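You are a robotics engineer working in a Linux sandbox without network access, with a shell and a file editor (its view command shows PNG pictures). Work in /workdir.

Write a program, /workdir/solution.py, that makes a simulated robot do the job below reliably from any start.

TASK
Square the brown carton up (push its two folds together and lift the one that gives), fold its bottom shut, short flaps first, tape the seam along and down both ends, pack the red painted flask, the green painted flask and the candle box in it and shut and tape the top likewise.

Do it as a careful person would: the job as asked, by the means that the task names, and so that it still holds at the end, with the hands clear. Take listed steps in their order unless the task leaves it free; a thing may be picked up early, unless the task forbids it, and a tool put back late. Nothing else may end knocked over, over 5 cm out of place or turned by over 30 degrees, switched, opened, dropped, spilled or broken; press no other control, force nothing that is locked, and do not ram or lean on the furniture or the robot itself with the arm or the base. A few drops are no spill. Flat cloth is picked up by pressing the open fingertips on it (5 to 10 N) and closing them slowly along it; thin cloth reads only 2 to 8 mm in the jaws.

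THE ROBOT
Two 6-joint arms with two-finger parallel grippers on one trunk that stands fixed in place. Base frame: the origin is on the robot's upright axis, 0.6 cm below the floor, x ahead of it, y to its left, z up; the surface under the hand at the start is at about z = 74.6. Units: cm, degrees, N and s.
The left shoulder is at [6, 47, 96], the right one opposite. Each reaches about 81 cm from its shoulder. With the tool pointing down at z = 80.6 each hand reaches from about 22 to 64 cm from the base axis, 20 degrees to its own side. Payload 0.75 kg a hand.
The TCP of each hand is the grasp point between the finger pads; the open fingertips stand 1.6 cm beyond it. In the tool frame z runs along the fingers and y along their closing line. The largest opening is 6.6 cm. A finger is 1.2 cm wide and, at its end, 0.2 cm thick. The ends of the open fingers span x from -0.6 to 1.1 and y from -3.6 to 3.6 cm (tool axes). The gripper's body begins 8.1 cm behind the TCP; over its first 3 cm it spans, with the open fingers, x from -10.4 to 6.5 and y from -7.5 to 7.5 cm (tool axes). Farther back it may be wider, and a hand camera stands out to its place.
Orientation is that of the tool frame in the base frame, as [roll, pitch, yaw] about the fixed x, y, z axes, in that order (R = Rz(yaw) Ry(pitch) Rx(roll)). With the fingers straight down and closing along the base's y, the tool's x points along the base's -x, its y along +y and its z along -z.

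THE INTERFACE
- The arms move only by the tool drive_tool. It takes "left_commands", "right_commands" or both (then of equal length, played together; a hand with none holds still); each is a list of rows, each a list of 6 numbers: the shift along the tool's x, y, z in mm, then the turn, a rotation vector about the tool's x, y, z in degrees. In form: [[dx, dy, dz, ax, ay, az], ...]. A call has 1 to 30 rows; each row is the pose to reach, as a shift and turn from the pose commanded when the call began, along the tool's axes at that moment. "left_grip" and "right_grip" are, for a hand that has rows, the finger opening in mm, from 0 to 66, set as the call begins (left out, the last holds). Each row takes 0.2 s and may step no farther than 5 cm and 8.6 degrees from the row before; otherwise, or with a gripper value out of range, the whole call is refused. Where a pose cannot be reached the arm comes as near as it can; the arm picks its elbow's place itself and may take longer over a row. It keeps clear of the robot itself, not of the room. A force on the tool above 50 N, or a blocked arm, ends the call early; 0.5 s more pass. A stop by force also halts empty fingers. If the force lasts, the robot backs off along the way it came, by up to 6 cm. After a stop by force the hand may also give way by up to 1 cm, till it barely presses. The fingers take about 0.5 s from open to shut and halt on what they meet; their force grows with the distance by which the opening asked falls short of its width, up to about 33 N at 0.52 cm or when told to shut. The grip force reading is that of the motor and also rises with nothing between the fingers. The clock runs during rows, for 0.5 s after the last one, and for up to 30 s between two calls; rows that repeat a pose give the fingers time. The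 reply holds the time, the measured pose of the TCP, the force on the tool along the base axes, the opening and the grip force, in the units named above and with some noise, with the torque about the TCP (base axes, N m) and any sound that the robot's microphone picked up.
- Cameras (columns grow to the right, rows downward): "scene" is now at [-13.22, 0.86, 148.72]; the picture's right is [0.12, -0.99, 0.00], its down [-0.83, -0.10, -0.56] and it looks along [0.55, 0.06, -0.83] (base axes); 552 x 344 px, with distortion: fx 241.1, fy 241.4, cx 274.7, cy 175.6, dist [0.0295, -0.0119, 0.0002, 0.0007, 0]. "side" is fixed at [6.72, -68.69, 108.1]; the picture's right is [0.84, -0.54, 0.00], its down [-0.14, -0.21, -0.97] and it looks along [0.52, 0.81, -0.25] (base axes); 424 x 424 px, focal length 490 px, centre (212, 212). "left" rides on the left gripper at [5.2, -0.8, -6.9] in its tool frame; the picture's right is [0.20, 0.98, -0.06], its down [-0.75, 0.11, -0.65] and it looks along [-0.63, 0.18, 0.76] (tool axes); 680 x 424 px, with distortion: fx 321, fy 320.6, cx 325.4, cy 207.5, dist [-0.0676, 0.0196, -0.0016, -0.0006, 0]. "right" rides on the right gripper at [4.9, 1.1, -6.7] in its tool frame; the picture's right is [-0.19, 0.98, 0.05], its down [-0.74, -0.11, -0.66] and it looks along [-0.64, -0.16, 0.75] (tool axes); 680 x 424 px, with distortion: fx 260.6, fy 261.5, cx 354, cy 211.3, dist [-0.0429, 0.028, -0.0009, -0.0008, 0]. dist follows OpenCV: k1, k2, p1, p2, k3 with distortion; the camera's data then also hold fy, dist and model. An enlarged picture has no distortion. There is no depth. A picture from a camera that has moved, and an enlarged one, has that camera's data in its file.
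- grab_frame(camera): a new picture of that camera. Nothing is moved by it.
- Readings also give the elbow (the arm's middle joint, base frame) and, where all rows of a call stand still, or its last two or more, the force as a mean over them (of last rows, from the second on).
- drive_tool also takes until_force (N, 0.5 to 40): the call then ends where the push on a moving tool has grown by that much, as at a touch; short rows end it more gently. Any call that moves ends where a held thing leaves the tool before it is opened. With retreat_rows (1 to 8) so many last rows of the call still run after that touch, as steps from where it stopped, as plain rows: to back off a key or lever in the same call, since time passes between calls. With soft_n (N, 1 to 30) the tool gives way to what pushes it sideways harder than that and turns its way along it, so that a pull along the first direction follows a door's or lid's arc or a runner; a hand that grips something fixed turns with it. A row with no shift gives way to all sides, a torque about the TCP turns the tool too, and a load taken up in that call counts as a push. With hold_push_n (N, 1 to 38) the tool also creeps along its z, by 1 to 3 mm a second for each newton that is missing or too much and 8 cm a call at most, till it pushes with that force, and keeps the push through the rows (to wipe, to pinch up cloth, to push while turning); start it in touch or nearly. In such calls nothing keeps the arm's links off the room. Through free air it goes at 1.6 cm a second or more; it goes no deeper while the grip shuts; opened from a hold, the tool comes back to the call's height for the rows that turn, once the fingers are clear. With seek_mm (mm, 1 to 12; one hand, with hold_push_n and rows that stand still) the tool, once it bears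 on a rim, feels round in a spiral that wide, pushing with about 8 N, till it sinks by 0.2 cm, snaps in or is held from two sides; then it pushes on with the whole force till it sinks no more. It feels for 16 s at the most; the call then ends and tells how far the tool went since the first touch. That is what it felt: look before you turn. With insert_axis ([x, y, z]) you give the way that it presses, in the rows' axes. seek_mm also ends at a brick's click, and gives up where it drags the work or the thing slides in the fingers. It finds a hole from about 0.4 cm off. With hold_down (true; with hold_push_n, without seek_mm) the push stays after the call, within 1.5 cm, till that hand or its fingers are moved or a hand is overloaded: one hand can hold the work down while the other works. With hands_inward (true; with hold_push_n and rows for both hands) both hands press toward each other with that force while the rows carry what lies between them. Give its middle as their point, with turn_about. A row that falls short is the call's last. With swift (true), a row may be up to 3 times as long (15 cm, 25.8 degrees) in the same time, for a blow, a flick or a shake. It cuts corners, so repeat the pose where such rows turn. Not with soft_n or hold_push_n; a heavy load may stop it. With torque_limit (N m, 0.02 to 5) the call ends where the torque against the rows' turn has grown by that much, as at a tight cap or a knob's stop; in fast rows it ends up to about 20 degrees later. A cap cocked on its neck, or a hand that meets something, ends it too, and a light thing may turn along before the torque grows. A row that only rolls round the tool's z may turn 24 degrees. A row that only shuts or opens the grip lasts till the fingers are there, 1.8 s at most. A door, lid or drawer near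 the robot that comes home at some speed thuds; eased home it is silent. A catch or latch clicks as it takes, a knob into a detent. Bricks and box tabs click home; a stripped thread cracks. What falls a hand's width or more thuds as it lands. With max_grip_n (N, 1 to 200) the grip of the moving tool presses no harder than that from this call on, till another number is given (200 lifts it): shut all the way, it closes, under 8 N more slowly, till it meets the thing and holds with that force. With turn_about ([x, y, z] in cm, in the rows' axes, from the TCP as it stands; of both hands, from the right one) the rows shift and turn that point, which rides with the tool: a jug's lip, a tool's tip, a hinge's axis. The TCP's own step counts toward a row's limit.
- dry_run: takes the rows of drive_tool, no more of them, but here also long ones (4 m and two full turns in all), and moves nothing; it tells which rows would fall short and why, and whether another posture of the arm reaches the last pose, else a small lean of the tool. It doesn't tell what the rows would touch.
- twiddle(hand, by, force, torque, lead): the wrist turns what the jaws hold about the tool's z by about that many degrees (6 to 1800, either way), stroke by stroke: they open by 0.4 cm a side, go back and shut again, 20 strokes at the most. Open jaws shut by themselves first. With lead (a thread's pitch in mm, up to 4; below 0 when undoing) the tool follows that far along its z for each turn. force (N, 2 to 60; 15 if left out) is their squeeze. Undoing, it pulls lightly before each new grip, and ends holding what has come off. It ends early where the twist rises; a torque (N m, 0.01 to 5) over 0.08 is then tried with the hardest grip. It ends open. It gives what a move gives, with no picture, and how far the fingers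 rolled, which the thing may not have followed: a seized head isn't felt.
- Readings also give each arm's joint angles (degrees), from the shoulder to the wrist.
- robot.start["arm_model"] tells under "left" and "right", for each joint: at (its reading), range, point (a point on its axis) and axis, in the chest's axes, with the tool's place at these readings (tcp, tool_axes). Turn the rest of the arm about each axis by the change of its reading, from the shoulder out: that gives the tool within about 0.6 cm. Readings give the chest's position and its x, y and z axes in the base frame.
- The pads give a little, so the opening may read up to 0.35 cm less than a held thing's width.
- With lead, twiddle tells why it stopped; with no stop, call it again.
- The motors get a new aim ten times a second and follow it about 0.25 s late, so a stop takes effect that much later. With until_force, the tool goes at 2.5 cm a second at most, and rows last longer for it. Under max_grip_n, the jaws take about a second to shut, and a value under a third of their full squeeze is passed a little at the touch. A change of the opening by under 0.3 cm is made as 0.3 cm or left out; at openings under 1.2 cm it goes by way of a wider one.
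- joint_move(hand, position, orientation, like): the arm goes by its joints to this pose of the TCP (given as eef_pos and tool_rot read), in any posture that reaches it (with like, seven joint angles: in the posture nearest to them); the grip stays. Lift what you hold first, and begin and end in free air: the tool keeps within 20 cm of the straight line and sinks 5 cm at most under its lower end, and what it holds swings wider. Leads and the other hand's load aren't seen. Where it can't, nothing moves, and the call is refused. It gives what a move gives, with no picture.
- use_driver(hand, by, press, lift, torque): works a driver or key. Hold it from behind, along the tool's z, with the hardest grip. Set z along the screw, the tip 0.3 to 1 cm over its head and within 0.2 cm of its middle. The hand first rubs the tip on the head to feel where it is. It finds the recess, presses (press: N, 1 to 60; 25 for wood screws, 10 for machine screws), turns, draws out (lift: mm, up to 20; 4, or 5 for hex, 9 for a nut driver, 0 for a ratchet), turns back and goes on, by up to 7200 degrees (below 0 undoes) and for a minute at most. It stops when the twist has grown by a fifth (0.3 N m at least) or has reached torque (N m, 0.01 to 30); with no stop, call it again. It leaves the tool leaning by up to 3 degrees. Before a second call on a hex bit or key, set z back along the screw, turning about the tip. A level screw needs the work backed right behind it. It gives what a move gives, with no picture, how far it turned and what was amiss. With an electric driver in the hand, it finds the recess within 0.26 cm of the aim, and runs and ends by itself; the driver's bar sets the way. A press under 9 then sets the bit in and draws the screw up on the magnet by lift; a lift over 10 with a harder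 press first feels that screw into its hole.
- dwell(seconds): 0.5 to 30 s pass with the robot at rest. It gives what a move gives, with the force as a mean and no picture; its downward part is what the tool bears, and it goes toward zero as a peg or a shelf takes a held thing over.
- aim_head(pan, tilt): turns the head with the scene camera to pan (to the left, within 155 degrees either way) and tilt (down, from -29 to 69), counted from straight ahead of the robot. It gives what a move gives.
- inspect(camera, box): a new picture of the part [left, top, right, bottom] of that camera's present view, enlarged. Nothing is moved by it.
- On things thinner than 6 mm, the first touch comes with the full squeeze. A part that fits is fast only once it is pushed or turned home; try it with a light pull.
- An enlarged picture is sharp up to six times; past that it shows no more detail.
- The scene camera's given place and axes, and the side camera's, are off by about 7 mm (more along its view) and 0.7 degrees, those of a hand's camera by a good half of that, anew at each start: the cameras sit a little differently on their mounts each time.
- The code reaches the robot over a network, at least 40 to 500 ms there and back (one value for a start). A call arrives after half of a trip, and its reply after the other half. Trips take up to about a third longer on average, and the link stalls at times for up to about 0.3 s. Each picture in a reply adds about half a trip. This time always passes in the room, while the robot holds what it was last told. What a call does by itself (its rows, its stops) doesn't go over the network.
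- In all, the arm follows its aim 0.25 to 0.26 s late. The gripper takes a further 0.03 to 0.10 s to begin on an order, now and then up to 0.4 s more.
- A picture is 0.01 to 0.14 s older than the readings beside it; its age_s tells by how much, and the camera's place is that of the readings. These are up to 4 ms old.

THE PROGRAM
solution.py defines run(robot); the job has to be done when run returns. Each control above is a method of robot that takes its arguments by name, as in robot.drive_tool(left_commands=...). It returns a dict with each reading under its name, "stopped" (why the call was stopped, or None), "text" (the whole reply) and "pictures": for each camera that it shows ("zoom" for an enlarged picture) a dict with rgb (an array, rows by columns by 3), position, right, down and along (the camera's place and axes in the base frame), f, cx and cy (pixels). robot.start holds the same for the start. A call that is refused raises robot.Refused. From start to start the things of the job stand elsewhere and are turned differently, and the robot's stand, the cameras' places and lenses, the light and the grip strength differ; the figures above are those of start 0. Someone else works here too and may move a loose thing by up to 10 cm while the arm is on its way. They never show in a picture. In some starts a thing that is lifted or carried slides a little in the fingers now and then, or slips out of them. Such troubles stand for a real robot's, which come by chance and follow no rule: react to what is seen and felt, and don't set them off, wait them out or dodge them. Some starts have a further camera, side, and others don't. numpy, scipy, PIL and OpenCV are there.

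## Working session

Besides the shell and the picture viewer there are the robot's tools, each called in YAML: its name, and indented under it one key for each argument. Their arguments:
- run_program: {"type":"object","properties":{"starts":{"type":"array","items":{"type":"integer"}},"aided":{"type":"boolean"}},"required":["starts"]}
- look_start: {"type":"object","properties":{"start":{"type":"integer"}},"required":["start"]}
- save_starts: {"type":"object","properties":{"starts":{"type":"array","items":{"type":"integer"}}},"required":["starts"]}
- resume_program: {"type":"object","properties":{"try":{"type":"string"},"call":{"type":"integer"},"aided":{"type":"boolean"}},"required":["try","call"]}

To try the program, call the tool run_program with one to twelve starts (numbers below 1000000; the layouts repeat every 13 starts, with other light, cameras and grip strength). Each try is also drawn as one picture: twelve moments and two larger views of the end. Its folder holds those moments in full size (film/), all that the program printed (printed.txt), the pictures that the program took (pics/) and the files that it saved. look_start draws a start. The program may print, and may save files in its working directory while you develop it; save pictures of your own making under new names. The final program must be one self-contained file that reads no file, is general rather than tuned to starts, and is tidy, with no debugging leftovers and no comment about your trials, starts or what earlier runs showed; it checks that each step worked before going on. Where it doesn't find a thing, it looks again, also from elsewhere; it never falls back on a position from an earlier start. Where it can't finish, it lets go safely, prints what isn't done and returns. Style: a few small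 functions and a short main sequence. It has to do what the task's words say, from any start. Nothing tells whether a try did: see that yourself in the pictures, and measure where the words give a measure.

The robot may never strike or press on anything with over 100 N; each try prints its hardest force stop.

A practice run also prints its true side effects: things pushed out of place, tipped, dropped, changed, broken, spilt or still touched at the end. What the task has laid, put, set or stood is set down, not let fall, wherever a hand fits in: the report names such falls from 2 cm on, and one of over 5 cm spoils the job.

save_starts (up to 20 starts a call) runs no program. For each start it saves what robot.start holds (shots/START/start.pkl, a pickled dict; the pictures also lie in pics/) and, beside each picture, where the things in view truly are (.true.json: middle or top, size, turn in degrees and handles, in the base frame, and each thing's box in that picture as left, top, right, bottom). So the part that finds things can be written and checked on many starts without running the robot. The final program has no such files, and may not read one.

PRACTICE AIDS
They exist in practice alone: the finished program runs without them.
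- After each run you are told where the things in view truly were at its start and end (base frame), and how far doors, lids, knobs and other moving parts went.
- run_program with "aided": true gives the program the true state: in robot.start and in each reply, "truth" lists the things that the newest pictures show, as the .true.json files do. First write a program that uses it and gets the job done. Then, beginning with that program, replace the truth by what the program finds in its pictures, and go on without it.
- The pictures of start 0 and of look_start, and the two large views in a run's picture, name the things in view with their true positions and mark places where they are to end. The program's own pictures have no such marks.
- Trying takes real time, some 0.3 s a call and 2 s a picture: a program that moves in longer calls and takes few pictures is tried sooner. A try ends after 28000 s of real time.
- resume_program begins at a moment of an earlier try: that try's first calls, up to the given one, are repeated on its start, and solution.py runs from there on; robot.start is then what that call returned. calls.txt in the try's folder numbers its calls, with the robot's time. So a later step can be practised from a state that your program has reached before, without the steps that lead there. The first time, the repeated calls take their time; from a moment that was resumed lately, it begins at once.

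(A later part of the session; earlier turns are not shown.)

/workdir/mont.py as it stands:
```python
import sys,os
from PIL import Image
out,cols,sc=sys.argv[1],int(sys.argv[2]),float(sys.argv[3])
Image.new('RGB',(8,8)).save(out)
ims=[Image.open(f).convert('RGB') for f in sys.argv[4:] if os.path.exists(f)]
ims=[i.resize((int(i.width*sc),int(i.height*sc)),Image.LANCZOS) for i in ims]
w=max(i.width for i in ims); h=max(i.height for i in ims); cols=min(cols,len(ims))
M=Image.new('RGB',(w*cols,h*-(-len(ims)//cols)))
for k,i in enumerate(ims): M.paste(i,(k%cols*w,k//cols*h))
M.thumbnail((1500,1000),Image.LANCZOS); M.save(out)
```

```bash
cd /workdir && cat src/c_steps.py src/c_tape.py
```

```text
# ---------------------------------------------------------------- folding, carrying and packing

HOLD_DOWN = 18


def flap_axes(side, a):
    """Directions along a flap that is folded in by a, and out of its outer face."""
    return Z * cosd(a) - side * sind(a), side * cosd(a) + Z * sind(a)


def on_flap(side, a, r, off=BOARD / 2):
    """Point of the box frame r from a flap's crease and off its middle plane."""
    along, out = flap_axes(side, a)
    return np.r_[side[:2] * HALF, -.35 * abs(side[0])] + r * along + off * out


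def fold_short_flaps(arms, box):
    """Both hands push the short flaps in; the right one's open fingers end up holding both."""
    def left(a, off=.6, up=0, r=6.2, aside=2):
        return tips(box, on_flap(X, a, r, off) + [0, aside, up], 180, 52)

    def right(a, off=BOARD / 2, up=0):
        p = on_flap(-X, a, 6.6, off) + [3.3, 2, up]
        return tips(box, p, -90, np.interp(p[2], [0, 7], [0, 14]))

    def forces(side, angles):
        return [-box[:3, :3] @ flap_axes(side, a)[1] * min(4, a / 5) for a in angles]

    arms.fly([left(0, 2.5, 7), left(95)], [right(0, 2.5, 4), right(90)], left_grip=0, right_grip=66)
    arms.move(left(0, 2.5), right(0, 2.5), step=1.)
    A = [0, 12, 25, 38, 50]
    arms.move([left(a) for a in A], [right(a) for a in A], step=.5, push={"left": forces(X, A), "right": forces(-X, A)})
    dbg('short 50')
    A = [65, 80, 100]
    arms.move(left=[left(a) for a in A], step=.7, push={"left": forces(X, A)})
    arms.move(left=[left(70), left(40), left(40, r=5, aside=-1)], step=1.2)
    A = [60, 80, 95]
    arms.move(left=[left(a, r=5, aside=-1) for a in A], step=.7, push={"left": forces(X, A)})
    dbg('reseat')
    A = [65, 80, 90]
    arms.move(right=[right(a) for a in A], step=.7, push={"right": forces(-X, A)})
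    dbg('short 90')
    arms.move(left=shift(left(95, up=3, r=5, aside=-1), 9 * box[:3, 0]), right=right(90), push={"right": -6 * Z}, step=1.2)


def brace(box, s, tilt, a=90, off=BOARD / 2):
    """Pose of the open left hand with one fingertip on the left flap and, once that is flat, one on its wall."""
    p = on_flap(-Y, a, 6.6 * cosd(tilt) - BOARD, off) + [s, -3.3 * cosd(tilt), -3.3 * sind(tilt)]
    return tips(box, p, 90, tilt, 90)


def straddle(box, s, up=0., a=90):
    """Pose of the open left hand with one fingertip on the left flap and, once that is flat, one on the right."""
    return tips(box, on_flap(-Y, a, HALF[1] - 3.3 + (90 - a) / 30) + [s, 3.3, up], 180, 12)


def pinch(box, a, s=6.5, slant=60):
    """Pose of the left hand holding the left flap, leaning toward the near end."""
    along, out = flap_axes(-Y, a)
    z = -X * sind(slant) - along * cosd(slant)
    return box @ pose(on_flap(-Y, a, 5.8, 0) + s * X, np.c_[np.cross(out, z), out, z])


def take_flap(arms, hand, way, approach=None):
    """Pinch a flap at the first of some poses."""
    approach = approach or [way[0] @ pose(-8 * Z)]
    arms.fly(**{hand: approach + way, hand + "_grip": 45})
    arms.move(**{hand: approach + way[:1]}, step=1.)
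    arms.grip(hand, 0)
    if not .12 < arms.opening(hand) < .8:
        raise Failed("the fingers missed the flap")


def leave_flap(arms, hand):
    arms.grip(hand, 30)
    arms.move(**{hand: arms.goal(hand) @ pose(-8 * Z)})


def drag_box(arms, box, goal):
    """Pull the open box over the table by its left flap."""
    take_flap(arms, "left", [pinch(box, 0), pinch(goal, 0)])
    arms.move(left=[pinch(blend(box, goal, k), 0) for k in (.25, .5, .75, 1)], step=.6, turn=2.)
    leave_flap(arms, "left")
    arms.park("left")


def crease_left_flap(arms, box):
    """Bend the left flap in by hand, since a fingertip that only pushes it slips off while it is stiff."""
    take_flap(arms, "left", [pinch(box, 0), pinch(box, 62)])
    A = [15, 30, 45, 62]
    push = [-4 * box[:3, :3] @ sum(flap_axes(-Y, a)) for a in A]
    arms.move(left=[pinch(box, a) for a in A], push={"left": push}, step=.7)
    dbg('long 1')
    arms.move(left=pinch(box, 36), step=.7)
    leave_flap(arms, "left")


def fold_long_flaps(arms, box, splay):
    """The left hand presses its flap down, the right hand the other; then the left one holds both."""
    def left(*angle):
        return brace(box, 7, 42, *angle)

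    def right(a, away=0):
        return tips(box, on_flap(Y, a, 6.4 - abs(a) / 45, .6) + [2, away, 0], -80, 55)

    R = box[:3, :3]
    arms.fly(left=[shift(left(15, 2), 7 * R[:, 0]), left(90)], left_grip=66)
    arms.move(left=left(15, 2))
    A = [30, 45, 60, 75, 90]
    arms.move(left=[left(a) for a in A], push={"left": [(30 - a) / 8 * R @ flap_axes(-Y, a)[1] for a in A]}, step=.7)
    arms.move(left=left(90), push={"left": -12 * Z}, step=.7)
    dbg('long 1 flat')
    if arms.arm["right"].force.any():
        arms.move(right=tips(box, [-3, 2, 10], -90, 20))
    outside = right(-splay, max(splay / 17, 0))
    arms.fly(right=[shift(outside, (4 + splay / 10) * Z), outside, right(90)], right_grip=0, point=TIP * Z)
    arms.move(right=[outside, right(-splay)])
    A = np.linspace(-splay, 90, 15)
    push = np.array([-np.clip((a + splay / 2) / 7, 0, 6) * R @ flap_axes(Y, a)[1] for a in A])
    arms.move(left(90), [right(a) for a in A], step=.6, push={"left": -push * [1, 1, 0] - 12 * Z, "right": push})
    arms.move(right=right(90), push={"right": -10 * Z})
    dbg('both flat')
    arms.move(left=[left(a) for a in (90, 70, 50, 30)] + [shift(left(30), 4 * Z)], step=1.)
    arms.fly(left=[straddle(box, 7, 3, 25), straddle(box, 7)], step=1.5, point=TIP * Z)
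    A = [25, 45, 60, 75, 90]
    arms.move(left=[straddle(box, 7, 0, a) for a in A], push={"left": [(25 - a) / 10 * Z for a in A]}, step=.7)
    arms.move(left=straddle(box, 7), push={"left": -HOLD_DOWN * Z})
    dbg('straddle')
    arms.move(right=shift(right(90), R @ [-4, 9, 7]), step=1.2)
    arms.park("right")


def hold_down(arms, T):
    arms.fly(left=[shift(T, 5 * Z), T], left_grip=66)
    arms.move(left=[T, T], push={"left": [NONE, -HOLD_DOWN * Z]}, step=.8)


def lift_left(arms, box):
    arms.move(left=[shift(arms.goal("left"), box[:3, :3] @ d) for d in (NONE, 2 * Z, [2, -2, 6])], step=1.2)
    arms.park("left")


def roll_over(arms, start, end):
    """Take the box between the hands and turn it upside down about the left fingertip."""
    def hands(frame, a, gap=0, up=0):
        frame, wall = shift(frame, up * Z), HALF[1] + BOARD + gap
        return tips(frame, -wall * Y, 98, 75), tips(frame @ pose(R=rot(Y, -a)), [0, wall, 1.5], -90, 75 + a / 6, 208)

    def carry(way, step, grip=.88):
        squeeze = grip * np.array([place(right, TIP * Z) - place(left, TIP * Z) for left, right in way])
        arms.move(*zip(*way), step=step, turn=4., push={"left": squeeze, "right": -squeeze})

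    way = [hands(start, 0), *(hands(blend(start, end, a / 180), a, up=7) for a in range(0, 181, 10)), hands(end, 180)]
    arms.fly(*zip(hands(start, 0, 5, 17), *way), left_grip=0, right_grip=66)
    arms.move(*zip(hands(start, 0, 3, 6), hands(start, 0, 1.5)))
    arms.move(*way[0], step=.7)
    carry(way[:1], .5)
    carry(way[1:2], .8)
    dbg('lift')
    carry(way[2:-1], 1.)
    carry(way[-1:], .6)
    dbg('down')
    carry(way[-1:], .4, 0)
    arms.move(*hands(end, 180, 1.5), step=.7)
    arms.move(*zip(hands(end, 180, 3, 6), hands(end, 180, 6, 17)))
    arms.park(*SIDE)


def stand_up(arms, tube, spot):
    """Pinch the upper bottom flap of the lying tube and stand the tube at the spot, bottom up."""
    grip = pose([3, -8.3, HALF[1]], rot(Z, 20) @ np.c_[X, -Z, Y])
    end = spot @ pose((ON_FLAPS - WALL / 2) * Z, rot(X, -90))
    yaw = wrap(heading(spot[:3, 0]) - heading(tube[:3, 0]))
    a, b = tube[:3, 3] + 8 * Z, end[:3, 3] + 3 * Z
    way = [tube] + [pose(a + k * (b - a), rot(Z, k * yaw) @ tube[:3, :3] @ rot(X, -90 * min(1, 1.5 * k)))
                    for k in np.linspace(0, 1, 13)] + [end]
    approach = [shift(tube @ grip @ pose(-back * Z, rot(X, -dip)), up * Z) for back, dip, up in ((8, 28, 10), (8, 28, 0), (3, 22, 0))]
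    roll = max((pose(R=rot(Z, a)) for a in (0, 180)), key=lambda roll: best_leeway("right", [T @ grip @ roll for T in way]))
    way = [T @ grip @ roll for T in way]
    take_flap(arms, "right", way, [T @ roll for T in approach])
    arms.move(right=way[1], step=1.)
    arms.move(right=way[2:-1])
    arms.move(right=shift(way[-1], .1 * Z), step=.6)
    dbg('stood')
    arms.grip("right", 25)
    arms.move(right=shift(way[-1], 8 * Z))
    arms.park("right")


def splay_flap(arms, box):
    """Bend the right flap outward, to make room for the hand that packs."""
    def right(a, off=-.6, up=0):
        return tips(box, on_flap(Y, a, 5.8, off) + [3, 0, up], -90, 0, 90)

    hold = pinch(box, 0, 3, 30)
    take_flap(arms, "left", [hold])
    arms.fly(right=[right(0, -3, 5), right(-95)], right_grip=0)
    arms.move(right=right(0, -3), step=1.)
    A = np.linspace(0, -100, 10)
    push = np.array([min(5, -a / 5) * box[:3, :3] @ flap_axes(Y, a)[1] for a in A])
    arms.move(hold, [right(a) for a in A], step=.6, push={"left": -push * [1, 1, 0] - 5 * Z, "right": push})
    dbg('splayed')
    arms.move(hold, [right(-70), right(-40), right(-40, up=6)], step=.8)
    leave_flap(arms, "left")
    arms.park(*SIDE)


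def hold_item(item, down=0., roll=0):
    """TCP pose for an item; the hand may be rolled about the fingertip on the item's left."""
    side = pose(3.3 * Y + (1.6 - down) * Z)
    return item @ side @ pose(R=rot(X, -roll)) @ inv(side) @ tips(np.eye(4), [1.4, 0, 1.6 - down], 0, 10)


def pick_item(arms, item, width):
    """One finger comes down beside the item and nudges it, so that the other just clears it."""
    item = max((item @ pose(R=rot(Z, a)) for a in (0, 180)), key=lambda T: best_leeway("left", [hold_item(T)]))
    slack = 3.3 - width / 2
    nudge, roll = (.7, 18) if slack < .8 else (0, 0)
    first, last = (item @ pose(y * Y) for y in ((nudge - slack, -nudge - slack) if roll else (0, 0)))
    arms.fly(left=[hold_item(first, -6, roll), hold_item(last)], left_grip=66)
    arms.move(left=hold_item(first, -1.5, roll))
    arms.move(left=[hold_item(first, 1.2, roll), hold_item(last, 1.2, roll)], step=.5)
    dbg('nudged')
    arms.move(left=[hold_item(last, 1.2), hold_item(last, 2.2)], step=.5, turn=3.)
    arms.grip("left", 0)
    if abs(arms.opening("left") + .15 - width) > .8:
        raise Failed("the fingers missed it")
    arms.arm["left"].load = 2.
    arms.move(left=hold_item(last, -3), step=.8)
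    dbg(f'lifted {arms.opening("left")} {inhand()}')


def put_item(arms, box, s, z, roll):
    """Lower the held item crosswise into the box, rolled so that the hand keeps off the end flaps."""
    def at(s, z, roll, aside=0.):
        height = z + 1.6 * cosd(roll) + 2.3 * sind(roll) - ON_BOTTOM + 2 * BOARD
        return hold_item(box @ pose([s, aside, height], rot(Y, roll) @ rot(Z, 90)), 2.2)

    way = [at(-3.5, 20.5, 46, 1.2), at(-3, 9.5, 30, 1.2), at(-3, 8, 28), at(s, 4.3, roll), at(s, z, roll)]
    arms.fly(left=[shift(way[0], [2, 24, 0])] + way, step=2.)
    arms.move(left=way[0])
    dbg(f'above {inhand()}')
    arms.move(left=way[1:3], step=1., turn=3.)
    dbg('half in')
    arms.move(left=way[3:], step=.7, turn=3.)
    dbg('down')
    arms.arm["left"].load = 0.
    arms.grip("left", min(66, 10 * arms.opening("left") + 9))
    arms.move(left=way[-1] @ pose(-3.2 * Z), step=.7)
    arms.move(left=way[2::-1])
    dbg('out')


# ---------------------------------------------------------------- taping

GUN_GRIP = pose([-3.9, -1.87, -.5], rot(Y, -30) @ DOWN)  # leaning, so that the handle bears against the hand
ROLLER = np.array([14.2, -5.1, .1])


class TapeGun:
    """The tape gun in the right hand."""

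    def __init__(self, arms, eyes):
        self.arms, self.eyes, self.arm = arms, eyes, arms.arm["right"]
        self.grip = None  # the TCP's pose in the gun's frame while it is held

    def held_at(self, grip):
        self.grip = grip
        self.arm.load, self.arm.middle, self.arm.point = 5, place(inv(grip), NONE), place(inv(grip), ROLLER)

    def let_go(self):
        self.grip, self.arm.load, self.arm.point = None, 0., TIP * Z

    def take(self, gun):
        arms, G = self.arms, gun @ GUN_GRIP
        arms.fly(right=[shift(G, 12 * Z), G], right_grip=50)
        arms.move(right=shift(G, 4 * Z))
        arms.move(right=shift(G, .3 * Z), step=.7)
        arms.grip("right", 0)
        if not 1.7 < arms.opening("right") < 2.7:
            raise Failed("the fingers missed the tape gun's handle")
        self.held_at(GUN_GRIP)
        arms.move(right=shift(G, 4 * Z), step=.8)
        arms.move(right=shift(G, 30 * Z))

    def put_back(self, gun):
        arms, G = self.arms, gun @ self.grip
        arms.fly(right=[shift(G, 34 * Z), G], step=2.)
        arms.move(right=shift(G, 4 * Z))
        arms.move(right=G, step=.6)
        self.let_go()
        arms.move(right=G)
        arms.grip("right", 50)
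        arms.move(right=shift(G, 12 * Z))
        arms.park("right")

    def sight(self):
        """See how the gun sits in the fingers."""
        if self.arms.opening("right") < 1:
            raise Failed("the tape gun has slipped out of the fingers")
        hand = self.arms.at("right")
        self.held_at(inv(self.eyes.held("tape gun", gun_shape(), hand, inv(self.grip))))

    def at(self, box, s, z, lean):
        """TCP pose with the roller's axis at s along the seam and z over the creases, the gun leaning forward."""
        R = rot(Y, lean) @ np.c_[-Z, -X, Y]
        return box @ pose([s, 0, z] - R @ ROLLER, R) @ self.grip

    def press(self, box, normal, spot, push):
        """Set the roller on a face and follow it till it bears with the push; gives the box frame as felt."""
        arms, felt = self.arms, box
        for _ in range(5):
            arms.move(arms.goal("left") if "left" in push else None, self.at(felt, *spot), push=push, step=.4)
            miss = arms.miss("right") @ normal
            felt = shift(felt, miss * normal)
            if norm(felt - box) > 4.5 or norm(arms.miss("right")) > 3.5:
                break
            if abs(miss) < .35:
                return felt
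        raise Failed("the roller does not bear on the box")

    def roll(self, box, normal, first, last, pieces=1):
        """Roll along a face, listening for the tape to run."""
        arms, on_top, R = self.arms, normal[2] > 0, box[:3, :3]
        marks, normal, felt = np.linspace(first, last, pieces + 1), R @ normal, box

        def lift(*spots):
            way = [self.at(box, *spots[0])] + [self.at(shift(box, 1.5 * normal), *p) for p in spots]
            arms.move(None if on_top else arms.goal("left"), way, push={"left": -HOLD_DOWN * Z}, step=.7)

        for a, b in zip(marks, marks[1:]):
            for aside, harder in (0, 1), (0, 1.2), (1.3, 1.1), (-1.3, 1.1):
                heard, force = len(arms.heard), harder * (R @ [1.2, 0, -7.5] if on_top else -5.1 * normal)
                push = {"right": force} if on_top else {"right": force, "left": -.6 * force - HOLD_DOWN * Z}
                if not self.arm.force.any():
                    felt = shift(box, aside * R[:, 1])
                    arms.move(right=self.at(felt, *a), step=.6)
                    felt = self.press(felt, normal, a, push)
                felt = self.press(felt, normal, b, push)
                dbg(f'roll {fm(b,0)} {aside} felt {fm(R.T@(felt-JOB.box)[:3,3])} miss {fm(R.T@arms.miss("right"))} F {real_force():.1f}', False)
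                if "rip" in arms.heard[heard:]:
                    break
                lift(b, a)
                self.sight()
            else:
                raise Failed("the tape did not stick")
        lift(last)

    def tape(self, box):
        """One strip from the far end wall along the seam and down the near one; tells whether it is unbroken."""
        def hover(*points):
            arms.move(right=[self.at(box, *p) for p in points], step=.8)

        arms = self.arms
        end, top, back, along, ahead = HALF[0] + BOARD / 2 + 1.2, BOARD / 2 + 1.2, -8, -15, 60
        arms.fly(right=self.at(box, -end - 2.5, 4, 0), step=2., flip=False)
        self.sight()
        hover((-end - 2, -4, back))
        self.roll(box, -X, (-end, -4, back), (-end, -.5, back))
        heard = len(arms.heard)
        hover((-end - .5, top + 1.5, back), (-8.4, top + 1.5, along))
        self.roll(box, Z, (-8.4, top, along), (.3, top, along), 3)
        lift_left(arms, box)
        self.roll(box, Z, (.3, top, along), (8.8, top, along), 3)
        arms.fly(right=self.at(box, end + 1.2, top + 1, ahead), step=1., point=self.arm.point, flip=True)
        hover((end + 1.2, -.8, ahead))
        dbg('corner')
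        hold_down(arms, tips(box, [3, -3.5, BOARD / 2], 165, 14))
        corner = len(arms.heard)
        self.roll(box, X, (end, -.8, ahead), (end, -4.6, ahead))
        hover((end + 2, -4, ahead))
        lift_left(arms, box)
        hover((end + 6, top + 6, 45))
        dbg('cut')
        return "snap" not in arms.heard[heard:corner + 1]


def tape_shows(view, box, spots=block(range(-9, 10, 2), [0], [BOARD / 2])):
    """Whether each spot of the seam is more orange than the card beside it."""
    orange = np.log((view.rgb[..., 0] + .02) / (view.rgb[..., 2] + .02))
    on, beside = (np.median([sample(orange, view.project(place(box, spots + y * Y))) for y in ys], axis=0)
                  for ys in ((-1, 0, 1), (-5, -4, 4, 5)))
    seen('tape ' + fm(on - beside, 2).replace('0.', '.'), view, partial(box_shape, 90), box, SHUT, 0)
    return on - beside > .06


def is_taped(arms, eyes, box):
    """Whether tape is seen all along the seam and down both ends."""
    end, above = block([HALF[0] + BOARD / 2], [0], [-1, -2.7, -4.4]), eyes.scene(box[:3, 3], 15)
    arms.fly(right=tips(box, [-21, 17, 6], -52, 20), right_grip=66)
    behind = eyes.hand("right")
    arms.park("right")
    return all([*tape_shows(above, box), *tape_shows(above, box, end), *tape_shows(behind, box, end * [-1, 1, 1])])
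```

```bash
cd /workdir && cat src/b_vision.py; cat ed.py lg.sh last.sh; ls runs | tail -8
```

```text
# ---------------------------------------------------------------- seeing

HALF = np.array([10.18, 7.68])  # the middle planes of the carton's walls
BOARD, FLAP, WALL = .36, 7.6, 9.1
ON_FLAPS, ON_BOTTOM = WALL + FLAP, WALL + BOARD / 2  # height of the upper creases over the table


def nudge(v):
    return pose(v[:3], turned(v[3:6]))


def spread(T):
    return np.r_[T[:3, 3], rotvec(T[:3, :3])]


def camera_pose(picture):
    return pose(picture["position"], np.c_[picture["right"], picture["down"], picture["along"]])


class View:
    """A picture, freed of distortion and colour cast, with the pose of its camera."""

    def __init__(self, picture, T):
        f, rgb = picture["f"], picture["rgb"]
        self.pose = T
        self.K = np.array([[f, 0, picture["cx"] - .5], [0, picture.get("fy") or f, picture["cy"] - .5], [0, 0, 1]])
        if picture.get("dist") is not None:
            rgb = cv2.undistort(rgb, self.K, np.array(picture["dist"], float))
        rgb = cv2.GaussianBlur(rgb.astype(np.float32), (0, 0), .8)
        self.rgb = rgb / np.median(rgb[rgb[..., 2] >= np.percentile(rgb[..., 2], 85)], axis=0)

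    def project(self, points):
        p = place(inv(self.pose), points) @ self.K.T
        return p[..., :2] / np.maximum(p[..., 2:], 1)


def sample(image, at):
    return map_coordinates(image, [at[..., 1], at[..., 0]], order=1, cval=np.nan)


def ramp(value, low, high):
    return np.clip((value - low) / (high - low), 0, 1)


def brown(view):
    """How much each pixel looks like card; nan where the dark robot hides the scene."""
    r, g, b = view.rgb.transpose(2, 0, 1)
    warm = (r - b) / (r + b + .08)
    robot = cv2.morphologyEx(np.uint8((r < .42) & (warm < .12)), cv2.MORPH_OPEN, np.ones((7, 7)))
    return np.where(cv2.dilate(robot, np.ones((7, 7))), np.nan, ramp(warm, .06, .2))


def block(x, y, z):
    return np.array(np.meshgrid(x, y, z), float).reshape(3, -1).T


def outline(view, parts, gap=5):
    """Points on the outline of some convex parts, as weights of their corners, and their outward normals."""
    uv = view.project(np.vstack(parts))
    ends = np.cumsum([0] + [len(part) for part in parts])
    hulls = [a + cv2.convexHull(np.float32(uv[a:b]), returnPoints=False).ravel() for a, b in zip(ends, ends[1:])]
    first, second = np.concatenate(hulls), np.concatenate([np.roll(hull, -1) for hull in hulls])
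    length = norm(uv[second] - uv[first], axis=1) + 1e-6
    normals = (uv[second] - uv[first]) @ [[0, -1], [1, 0]] / length[:, None]
    way = np.r_[0, np.cumsum(length.clip(0, 100 * gap))]
    k, side = np.modf(np.interp(np.arange(gap / 2, way[-1], gap), way, np.arange(len(way))))
    side, corners = side.astype(int), np.eye(len(uv))
    weights = corners[first[side]] * (1 - k[:, None]) + corners[second[side]] * k[:, None]
    free = np.ones(len(side), bool)
    for out in .2, 4:
        beyond = (weights @ uv + out * normals[side]) @ normals.T - (uv[first] * normals).sum(1)
        free &= np.maximum.reduceat(beyond, np.cumsum([0] + [len(h) for h in hulls[:-1]]), axis=1).min(1) > 0
    return weights[free], normals[side][free]


def search(shots, shapes, guess, reach, turns, step):
    """Pose on the table, near a guess, at which the shapes' outlines best divide their colours from the rest."""
    steps = np.arange(-reach, reach + .01, step)
    shifts, best = block(steps, steps, [0]), (-np.inf, guess)
    for a in turns:
        T, score = pose(guess[:3, 3], rot(Z, a) @ guess[:3, :3]), 1
        for (view, colour), parts in zip(shots, shapes):
            weights, normals = outline(view, [place(T, part) for part in parts], 8)
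            uv = view.project(weights @ place(T, np.vstack(parts)) + shifts[:, None])
            margin = .8 * step * view.K[0, 0] / norm(guess[:3, 3] - view.pose[:3, 3]) * normals
            contrast = np.nan_to_num(sample(colour, uv - margin) - sample(colour, uv + margin))
            score = score * np.maximum(contrast.mean(1), .01)
        if score.max() > best[0]:
            best = score.max(), shift(T, shifts[score.argmax()])
    return best[1]


def edges(view, colour, parts, width):
    """Outline points with an edge of the colour within some pixels, those edges, and how many points are in view."""
    weights, normals = outline(view, parts)
    uv, steps = view.project(weights @ np.vstack(parts)), np.linspace(-width, width, 33)
    lines = sample(colour, uv[:, None] + steps[:, None] * normals[:, None])
    drop = np.nan_to_num(-gaussian_filter1d(lines, 2, order=1, mode="nearest", truncate=2.5))
    drop *= 40 / width * np.hypot(width / 8, 1.2)
    peak = drop * (abs(np.arange(33) - drop.argmax(1)[:, None]) < 8)
    peak = np.maximum(peak - .7 * drop.max(1, keepdims=True), 0) + 1e-9
    found, shown = drop.max(1) > .2, max(np.isfinite(lines.sum(1)).sum(), .3 * len(lines), 1)
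    return weights[found], normals[found], (uv + (peak @ steps / peak.sum(1))[:, None] * normals)[found], shown


def refine(shots, model, x, scatter, widths, middle=None):
    """Parameters that lay a model's outlines on the edges in (view, colour) shots, and how well each then fits."""
    middle = x if middle is None else middle
    for width in widths:
        pairs = [(view, *edges(view, colour, parts, width)) for (view, colour), parts in zip(shots, model(x))]

        def misses(x):
            return [((view.project(weights @ np.vstack(parts)) - uv) * normals).sum(1)
                    for (view, weights, normals, uv, _), parts in zip(pairs, model(x))]

        for _ in range(3):
            trust = 1 / np.hypot(width / 4, np.concatenate(misses(x))) / 3
            x = least_squares(lambda x: np.r_[trust * np.concatenate(misses(x)), (x - middle) / scatter], x,
                              method="lm", max_nfev=len(x) + 2).x
    return x, np.array([(abs(miss) < 1.5).sum() / pair[-1] for miss, pair in zip(misses(x), pairs)])


def carton(shear=90, top=(0, 0, 0, 0), bottom=(0, 0, 0, 0)):
    """The panels of the carton about its middle: x runs along the long walls and y toward the top flaps."""
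    up, parts = 7.5 * np.array([cosd(shear), 0, sind(shear)]), []
    for i, (middle, turn) in enumerate(((-up, 0), (10 * X, shear), (up, 180), (-10 * X, 180 + shear))):
        half, height = (7.5, 4.2) if i % 2 else (10, WALL / 2)
        wall, board = pose(middle, rot(Y, -turn)) @ pose(-BOARD / 2 * Z), [-BOARD / 2, BOARD / 2]
        parts.append(place(wall, block([-half, half], [-height, height], board)))
        for end, angle in (1, top[i]), (-1, bottom[i]):
            flap = block([.3 - half, half - .3], [0, end * FLAP], board)
            parts.append(place(wall @ pose(end * height * Y, rot(X, end * angle)), flap))
    return np.array(parts)


def card(view):
    """Lit and shaded card alike against the pale table; finer than brown, but less choosy."""
    return 0 * brown(view) + view.rgb @ [2, 0, -3]


def red(view):
    return ramp(view.rgb @ [1, -2, 1] / (view.rgb[..., 0] + .1), .15, .55)


def green(view):
    return ramp(view.rgb @ [-1, 1, 0] / (view.rgb[..., 1] + .1), -.05, .25)


def yellow(view):
    return ramp(view.rgb @ [0, 1, -1] / (view.rgb[..., 1] + .1), .3, .55)


def light(view):
    return 1.5 * np.log(view.rgb[..., 1] + .1)


def white(view):
    return 2.5 * view.rgb[..., 0].clip(.7, 1.2)


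def ring(x, y, z, square=1.):
    """Corners of an oval across the x axis."""
    c = np.c_[cosd(np.arange(0, 360, 15)), sind(np.arange(0, 360, 15))]
    return np.c_[np.full(24, x), np.sign(c) * abs(c)**square * [y, z]]


def gun_shape():
    hub = ring(2.4, 3.72, 3.72)[:, ::-1] + [3.7, 1, 0]
    handle = np.vstack([ring(x, 1.05, 1.62, .3) for x in (-15, -2.35)]) + [0, -1.75, 0]
    return [(red, [hub]), (red, [handle])]


def flask_shape(paint, size=0.):
    body = np.vstack([ring(*r) for r in ((-1.1, 2.6, 1.45, .7), (2.2, 2.6, 1.45, .7), (3.2, 2.3, 1.3, .8), (4.1, 1, .9))])
    neck = np.vstack([ring(3.5, .85, .85), ring(5, .85, .85)])
    k = [1 + size, 1 + size, 1]
    return [(paint, [k * body, k * neck]), (light, [k * block([-6.1, -1.2], [-2.85, 2.85], [1.2])])]


def candles_shape(size=0.):
    k = [1 + size, 1 + size, 1]
    return [(colour, [k * block([-4.5, 4.5], [-2.25, y], [1.6])]) for colour, y in ((yellow, -1.27), (white, 2.25))]


def locate(view, shape, guess, reach, turn, sizes=(), scatter=(), step=.6):
    """Pose and sizes of a thing on the table and how well it fits; shape(*sizes) gives its (colour, parts)."""
    colours, parts = zip(*shape(*sizes))
    shots = [(view, colour(view)) for colour in colours]
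    found = search(shots, parts, guess, reach, range(-turn, turn + 1, 6), step)

    def at(x):
        return pose(found[:3, 3] + [x[0], x[1], 0], rot(Z, x[2]) @ found[:3, :3])

    def model(x):
        return [[place(at(x), part) for part in parts] for _, parts in shape(*x[3:])]

    x, share = refine(shots, model, np.r_[NONE, sizes], np.r_[2, 2, 8, scatter], (20 * step, 12 * step, 5, 3))
    return at(x), x[3:], share.min()


class Eyes:
    """The cameras, with what has been learnt about their mounts."""

    def __init__(self, arms):
        self.arms, self.robot = arms, arms.robot
        self.error = {camera: np.zeros(6) for camera in ("scene", *SIDE)}
        self.robot.aim_head(pan=0, tilt=52)
        self.wide = self.robot.grab_frame(camera="scene")["pictures"]["scene"]

    def scene(self, centre, radius):
        """Enlarged picture from the head of what lies around a point."""
        wide = View(self.wide, camera_pose(self.wide))
        size = np.array(wide.rgb.shape[1::-1])
        half = radius * wide.K[0, 0] / norm(centre - wide.pose[:3, 3]) * size / size[1]
        box = np.clip(wide.project(centre) + [-half, half], 0, size)
        picture = self.robot.inspect(camera="scene", box=[int(v) for v in box.ravel()])["pictures"]["zoom"]
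        return View(picture, wide.pose @ nudge(self.error["scene"]) @ inv(wide.pose) @ camera_pose(picture))

    def hand(self, hand):
        picture = self.robot.grab_frame(camera=hand)["pictures"][hand]
        mount = inv(forward(hand, self.arms.read(hand))) @ camera_pose(picture)
        return View(picture, self.arms.at(hand) @ mount @ nudge(self.error[hand]))

    def find(self, name, shape, guess, radius, turn=180, options=((),), scatter=()):
        """Pose and sizes of a thing within 15 cm of a guess, seen from the head or else from a hand."""
        hand, step = "left" if guess[1, 3] > 10 else "right", np.clip(radius / 16, .6, 1)
        for camera in "scene", "scene", hand:
            if camera == hand:
                self.arms.fly(**{hand: view_poses(hand, guess[:3, 3] + 4 * Z, 1)})
            view = self.hand(hand) if camera == hand else self.scene(guess[:3, 3], radius + 10)
            T, sizes, share = max((locate(view, shape, guess, 15, turn, sizes, scatter, step) for sizes in options),
                                  key=lambda fit: fit[2])
            if camera == hand:
                self.arms.park(hand)
            else:
                view = self.scene(place(T, np.vstack(shape(*sizes)[0][1])).mean(0), radius)
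                T, sizes, share = locate(view, shape, T, 0, 0, sizes, scatter, step)
            seen(name, view, shape, T, sizes, share)
            if share > .35:
                return T, sizes
        raise Failed(f"the {name} is not to be seen")

    def held(self, name, shape, hand, guess):
        """Pose in the tool frame of a pinched thing, which may have slid or swivelled between the pads."""
        view = self.scene((hand @ guess)[:3, 3], 20)

        def model(x):
            return [[place(hand @ nudge(x) @ guess, part) for part in parts] for _, parts in shape]

        x, share = refine([(view, colour(view)) for colour, _ in shape], model, np.zeros(6),
                          np.array([.8, .1, .8, .5, 8, .5]), (40, 24, 14, 8, 4, 3))
        seen(name + fm(x), view, lambda: shape, hand @ nudge(x) @ guess, (), share.min())
        if share.min() < .3:
            raise Failed(f"the {name} is not to be seen in the hand")
        return nudge(x) @ guess

    def calibrate(self, flat):
        """Learn the joint offsets and the cameras' errors from all-round pictures of the flat carton."""
        looks = [("scene", None, self.scene(flat[:3, 3], 18))]
        for hand in SIDE:
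            for T in view_poses(hand, flat[:3, 3], 10):
                self.arms.fly(**{hand: T}, step=4.)
                looks.append((hand, self.arms.read(hand), self.hand(hand)))
            self.arms.park(hand)
        parts, head = carton(2), camera_pose(self.wide)
        scatter = np.r_[3, 3, 3, .01, .01, 5, [.7] * 6, np.tile([.8, .4, .4, 2.5, 2.5, 2.5, .35, .35, .5, .35, .35, .35], 2)]

        def model(x):
            moved, scene, *hands = x.reshape(6, 6)
            for camera, q, view in looks:
                zero, mount = hands[:2] if camera == "left" else hands[2:]
                if camera == "scene":
                    true = head @ nudge(scene) @ inv(head) @ view.pose
                else:
                    true = forward(camera, q + zero) @ inv(forward(camera, q)) @ view.pose @ nudge(mount)
                yield place(view.pose @ inv(true) @ flat @ nudge(moved), parts)

        x = 0 * scatter
        for colour, widths in (brown, (64, 40, 24, 14, 8)), (card, (5, 3)):
            x, share = refine([(view, colour(view)) for *_, view in looks], model, x, scatter, widths, 0 * scatter)
        print('# cal', fm(np.sort(share)[:5]), 'dq', fm(x[12:18]), fm(x[24:30]))
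        if np.sort(share)[3] < .5 or share[0] < .5:
            raise Failed("the pictures of the flat carton do not agree")
        moved, self.error["scene"], left, self.error["left"], right, self.error["right"] = x.reshape(6, 6)
        for hand, zero in zip(SIDE, (left, right)):
            arm = self.arms.arm[hand]
            arm.zero, arm.goal = zero, arm.goal + zero
        return flat @ nudge(moved)


def view_poses(hand, centre, count, distance=34):
    """Some widely differing TCP poses from which a hand's camera sees a point."""
    own, poses = heading(SHOULDER[hand] - centre), []
    for side, zenith, roll in block(range(-60, 61, 20), [5, 20, 35, 50], range(-150, 151, 30)):
        R = rot(Z, own + side + 180) @ rot(Y, -zenith) @ DOWN @ rot(Z, roll)
        T = pose(centre - distance * R[:, 2], R @ rot(Y, 28)) @ pose([-5, 0, 7])
        q = inverse(hand, T)
        if leeway(hand, [T], False) > 16 and 50 < q[2] < 155 and T[2, 3] > centre[2] + 16 and T[0, 3] < centre[0] + 10:
            poses.append((q, T))
    chosen = [min(poses, key=lambda p: norm(p[0][[3, 5]]))]
    while len(chosen) < count:
        chosen.append(max(poses, key=lambda p: min(norm((p[0] - q) * [2, 2, 2, 1, 1.5, .7]) for q, _ in chosen)))
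    return [T for _, T in sorted(chosen, key=lambda p: p[0][5])]
def sub(f,*pairs):
    f='/workdir/src/'+f+'.py'; s=open(f).read()
    for a,b in pairs:
        assert a in s,(f,a); s=s.replace(a,b)
    open(f,'w').write(s)
def span(f,a,b,new):
    f='/workdir/src/'+f+'.py'; s=open(f).read(); i=s.index(a); j=s.index(b,i+1) if b else len(s)
    open(f,'w').write(s[:i]+new+s[j:])
#!/bin/bash
# lg.sh [run] [n]: tail of a run's log
d=$(ls -d /workdir/runs/${1}* | sort -V | tail -1); cut -c1-190 $d/log.txt | tail -${2:-60}
#!/bin/bash
# last.sh cols scale [glob] [run]: montage of a run's debug pictures into /tmp/a.png
d=$(ls -d /workdir/runs/${4}* | sort -V | tail -1)
python3 /workdir/mont.py /tmp/a.png $1 $2 $(eval ls $d/${3:-d*.jpg} | sort -V)
088_start14
088_start15
088_start16
088_start17
089_start14
089_start17
089_start18
089_start19
```

```bash
cd /workdir; cat fake2.py | head -80; cat st.py
```

```text
exec(open('/workdir/v.py').read())
def dbg(*a,**k): pass
inhand=lambda:''; real_force=lambda:0; items_in=log=dbg
class J: box=np.eye(4)
JOB=J
class FA(Arms):
    def __init__(s):
        s.arm={h:Arm(h) for h in SIDE}; s.heard=[]; s.width=.25; s.robot=s; s.Q={h:[] for h in SIDE}
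        for h in SIDE: s.arm[h].goal=inverse(h,pose([32,40*SIDE[h],108],DOWN))
    def dwell(s,**k): pass
    def read(s,h): return s.arm[h].goal
    def opening(s,h): return s.width
    def drive(s,rows,**k):
        s.heard.append('rip')
        for h,w in rows.items():
            s.Q[h]+=[s.arm[h].goal]+[q for q,f in w]; s.arm[h].goal,s.arm[h].force=w[-1]
    def report(s):
        o=''
        for h,Q in s.Q.items():
            if Q:
                Q=np.array(Q); m=np.minimum(Q-LOW,HIGH-Q); m[:,2]=HIGH[2]-Q[:,2]; m=m.min(0); j=abs(np.diff(Q,axis=0)).max()
                o+=f" {h[0]}{m.min():.0f}@{m.argmin()},e{Q[:,2].min():.0f}"+(f",J{j:.0f}" if j>20 else '')+(f",B{Q[:,1].min():.0f}" if Q[:,1].min()<-28 else '')
        s.Q={h:[] for h in SIDE}; return o
def T_(a,name,f):
    try: f(); e=''
    except Failed as x: e='!'
    print(name+e+a.report(),end=' |')
TapeGun.sight=lambda s:0
import sys,glob,pickle
exec(open('/workdir/v.py').read())
f=glob.glob(f'/workdir/runs/{sys.argv[1]}*/states.pkl')[0]; S=pickle.load(open(f,'rb'))
for n in map(int,sys.argv[3:]):
    a,k=pickle.loads(S[n]); h=sys.argv[2]; q=a[h]['goal']; T,P,_=chain(h,q); print(n,fm(q,0),'tcp',fm(T[:3,3],0),'elbow',fm(P[2],0),'wrist',fm(P[3],0))
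```

```bash
cd /workdir && for r in 089_start17 089_start18; do echo == $r; cut -c1-170 runs/$r/log.txt | head -45; done
```

```text
== 089_start17
== find the carton 6
# carton [9] 36.2,-14.4,75.2 -105 (2,-0) s1.00
# cal 0.8,0.8,0.9,0.9,0.9 dq -1.9,-0.7,0.7,3.4,1.1,0.5 0.8,0.5,-0.3,-0.0,-2.5,1.2
# tape gun [61] 43.0,-42.9,76.6 -43 () s1.00
== square it up 62
# carton [64] 37.6,-13.1,74.3 -104 (1.37) s0.99
slid [70] C 40.0,-4.8,74.0 -92.0 1 W2 b0,0,0,0 t0,0,0,0 l0.2,0.3,0.4 r0.1,-0.0,0.2  
# carton [75] 40.3,-11.8,74.3 -90 (1.48) s1.00
  STOPPED 80 stopped in row 5 (left hand): the force on the tool passed its limit at 50 N (the readings are from after the stop); the commanded
FAILED 80 square>crack_open>squeeze>move Failed('stopped in row 5 (left hand): the force on the tool passed its limit at 50 N (the readings are from af
failed [81] C 40.0,-4.0,73.9 -92.0 0 l-0.2,1.0,0.5 r-0.3,0.7,-0.2 
retreated [90] l0.0,0.0,0.3 r-0.1,-0.1,0.4 
== square it up 91
# carton [93] 40.3,-11.0,74.3 -91 (1.50) s0.99
sq 2 7 [99] C 39.7,-3.5,74.0 -90.0 0 l0.6,0.1,0.4 r-0.0,0.7,-0.1 
sq 11 7 [101] C 39.7,-3.7,74.7 -90.0 4 l0.6,-0.2,0.3 r0.0,0.2,0.1 
sq 11 17 [103] C 39.7,-3.7,74.0 -90.0 0 l0.6,-0.2,0.4 r0.1,0.4,0.3 
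sq 28 8 [105] C 39.6,-3.7,74.0 -90.0 0 l0.4,-0.2,0.4 r-0.1,0.5,0.2 
sq 70 6 [107] C 39.1,-6.3,74.3 -89.0 2 l-0.3,-0.4,-0.1 r-0.3,1.1,0.3 
sq 40 1 [109] C 39.1,-3.8,73.9 -90.0 0 l-0.0,-0.3,0.4 r-0.1,0.1,0.0 
sq 28 0 [111] C 39.1,-3.9,73.9 -90.0 0 l-0.0,-0.3,0.3 r-0.2,0.0,-0.2 
# carton [115] 39.6,-10.9,74.3 -89 (23.12) s0.97
  STOPPED 118 stopped in row 9 (left hand): the force on the tool passed its limit at 50 N (the readings are from after the stop); the commanded
FAILED 118 square>push_square>reach_folds>move Failed('stopped in row 9 (left hand): the force on the tool passed its limit at 50 N (the readings are from af
failed [119] C 39.1,-3.7,73.9 -90.0 0 l-0.2,1.2,0.4 r0.1,-0.1,-0.3 
retreated [128] l0.1,-0.1,0.4 r-0.0,-0.2,0.2 
gave up
# LIMIT right -21,-28,133,174,26,-38 jump 337 quiet if JOB.gun.grip is None and norm(SPY.arms.goal('right')[:3,3
== 089_start18
== find the carton 6
# carton [9] 49.5,-6.3,75.2 -85 (2,0) s1.00
# cal 0.9,0.9,0.9,0.9,0.9 dq 1.8,0.3,-0.6,-3.4,-1.1,-1.4 0.7,0.4,-0.3,-3.6,1.4,-1.7
# tape gun [62] 48.9,-38.8,77.8 8 () s0.94
== square it up 63
# carton [65] 48.1,-7.6,75.6 -85 (0.98) s0.98
slid [71] C 43.9,-2.1,75.0 -90.0 0 W2 b0,0,0,0 t0,0,0,0 l0.8,0.5,0.2 r0.3,-0.0,0.3  
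# carton [76] 43.5,-10.0,75.6 -90 (1.10) s0.99
slid [82] C 42.8,-2.9,75.0 -94.0 0 l0.5,0.2,0.2 r0.4,-0.1,0.3 
# carton [87] 42.2,-10.9,75.6 -94 (1.22) s1.00
sq 2 7 [93] C 42.7,-2.3,75.1 -94.0 0 l0.4,0.6,0.3 r-0.1,0.8,-0.1 
sq 11 7 [95] C 42.7,-2.4,75.8 -94.0 4 l0.4,0.4,0.4 r-0.1,0.5,0.1 
sq 11 17 [97] C 42.8,-2.6,75.1 -93.0 0 l0.5,0.3,0.3 r0.1,0.6,0.3 
sq 28 8 [99] C 42.7,-2.8,75.1 -93.0 0 l0.4,-0.1,0.4 r0.1,0.4,0.1 
sq 70 6 [101] C 41.9,-5.7,75.3 -92.0 2 W78 l-0.5,-0.5,-0.1 r-0.2,0.8,0.3 
sq 40 1 [103] C 42.4,-3.1,75.0 -93.0 0 W42 l-0.1,-0.2,0.3 r0.0,0.2,0.1 
sq 28 0 [105] C 42.4,-3.0,75.0 -93.0 0 l0.0,-0.2,0.3 r-0.2,-0.0,-0.2 
# carton [109] 41.9,-10.9,75.6 -94 (24.40) s0.95
sq 95 6 [115] C 41.5,-8.5,75.3 -90.0 1 W90 l-0.2,1.2,-1.2 r-0.0,0.0,0.1 
  STOPPED 117 stopped in row 5 (left hand): the force on the tool passed its limit at 50 N (the readings are from after the stop); the commanded
FAILED 117 square>push_square>move>drive Failed('stopped in row 5 (left hand): the force on the tool passed its limit at 50 N (the readings are from af
failed [118] C 40.7,-5.8,75.1 -90.0 0 W81 l-2.3,-4.8,-17.0 r-0.7,1.0,-0.1 
retreated [127] C 41.5,-0.6,75.0 -92.0 0 W36 l-0.1,0.0,0.1 r-0.1,0.0,0.3 
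== square it up 128
# carton [130] 41.0,-8.5,75.6 -92 (35.62) s0.81
sq 95 6 [136] C 40.9,-10.1,75.0 -92.0 0 W98 l-0.1,-0.0,-0.1 r-0.3,0.7,-0.3 
# carton [146] 40.5,-18.3,75.6 -92 (90.52) s0.59
== stand it up 147
# carton [149] 40.5,-18.3,75.6 -92 (90.52) s0.57
stood [157] C 45.4,2.4,87.0 146.0 90 W90 l0.1,0.2,0.3 r0.0,0.1,0.1 
== shut and tape the bottom 161
# box [163] 41.0,-4.4,91.6 146 (92,-1,1,1) s0.92
short 50 [167] C 45.6,2.1,87.0 145.0 90 W89 b50,52,0,0 t0,0,1,0 l-0.4,-0.2,-0.4 r0.2,-0.3,-0.3 
reseat [171] C 44.6,2.7,87.0 147.0 90 W90 b51,106,0,0 t0,0,1,1 l-0.1,0.1,-0.7 r-0.2,0.2,-0.3 
short 90 [173] C 44.6,2.8,87.0 148.0 90 W89 b92,106,0,0 l-0.1,0.1,-0.8 r-0.1,0.2,-0.3 
long 1 [179] C 44.6,2.6,87.0 147.0 90 W90 b94,93,62,0 t0,0,0,1 l0.2,0.0,-0.1 r-0.3,0.0,-0.6 
long 1 flat [188] C 44.5,2.7,87.0 148.0 90 b94,94,91,0 l0.1,0.0,-0.1 
both flat [194] C 44.2,2.2,87.0 148.0 90 b90,90,90,90 t0,0,-4,5 l-0.2,-0.4,-0.1 r-0.0,0.2,0.2 
straddle [200] C 44.6,2.8,87.0 148.0 90 t0,0,2,0 l-0.4,-0.3,0.2 r0.0,0.2,0.2 
# box [204] 40.3,-4.1,91.6 147 (91,90,90,90) s0.92
== tape 204
# tape gun [206] 48.9,-38.8,77.8 8 () s0.92
# LIMIT right 8,21,133,-176,2,181 jump 139 shut self.gun.take(self.see_gun())
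  TXT 209 right hand out of reach, : row 3 (row 3: the arm can't take that pose from this posture; short by 0.8 cm and 1.0 degrees)
FAILED 209 shut>take>move>drive Failed('the place is out of reach')
```

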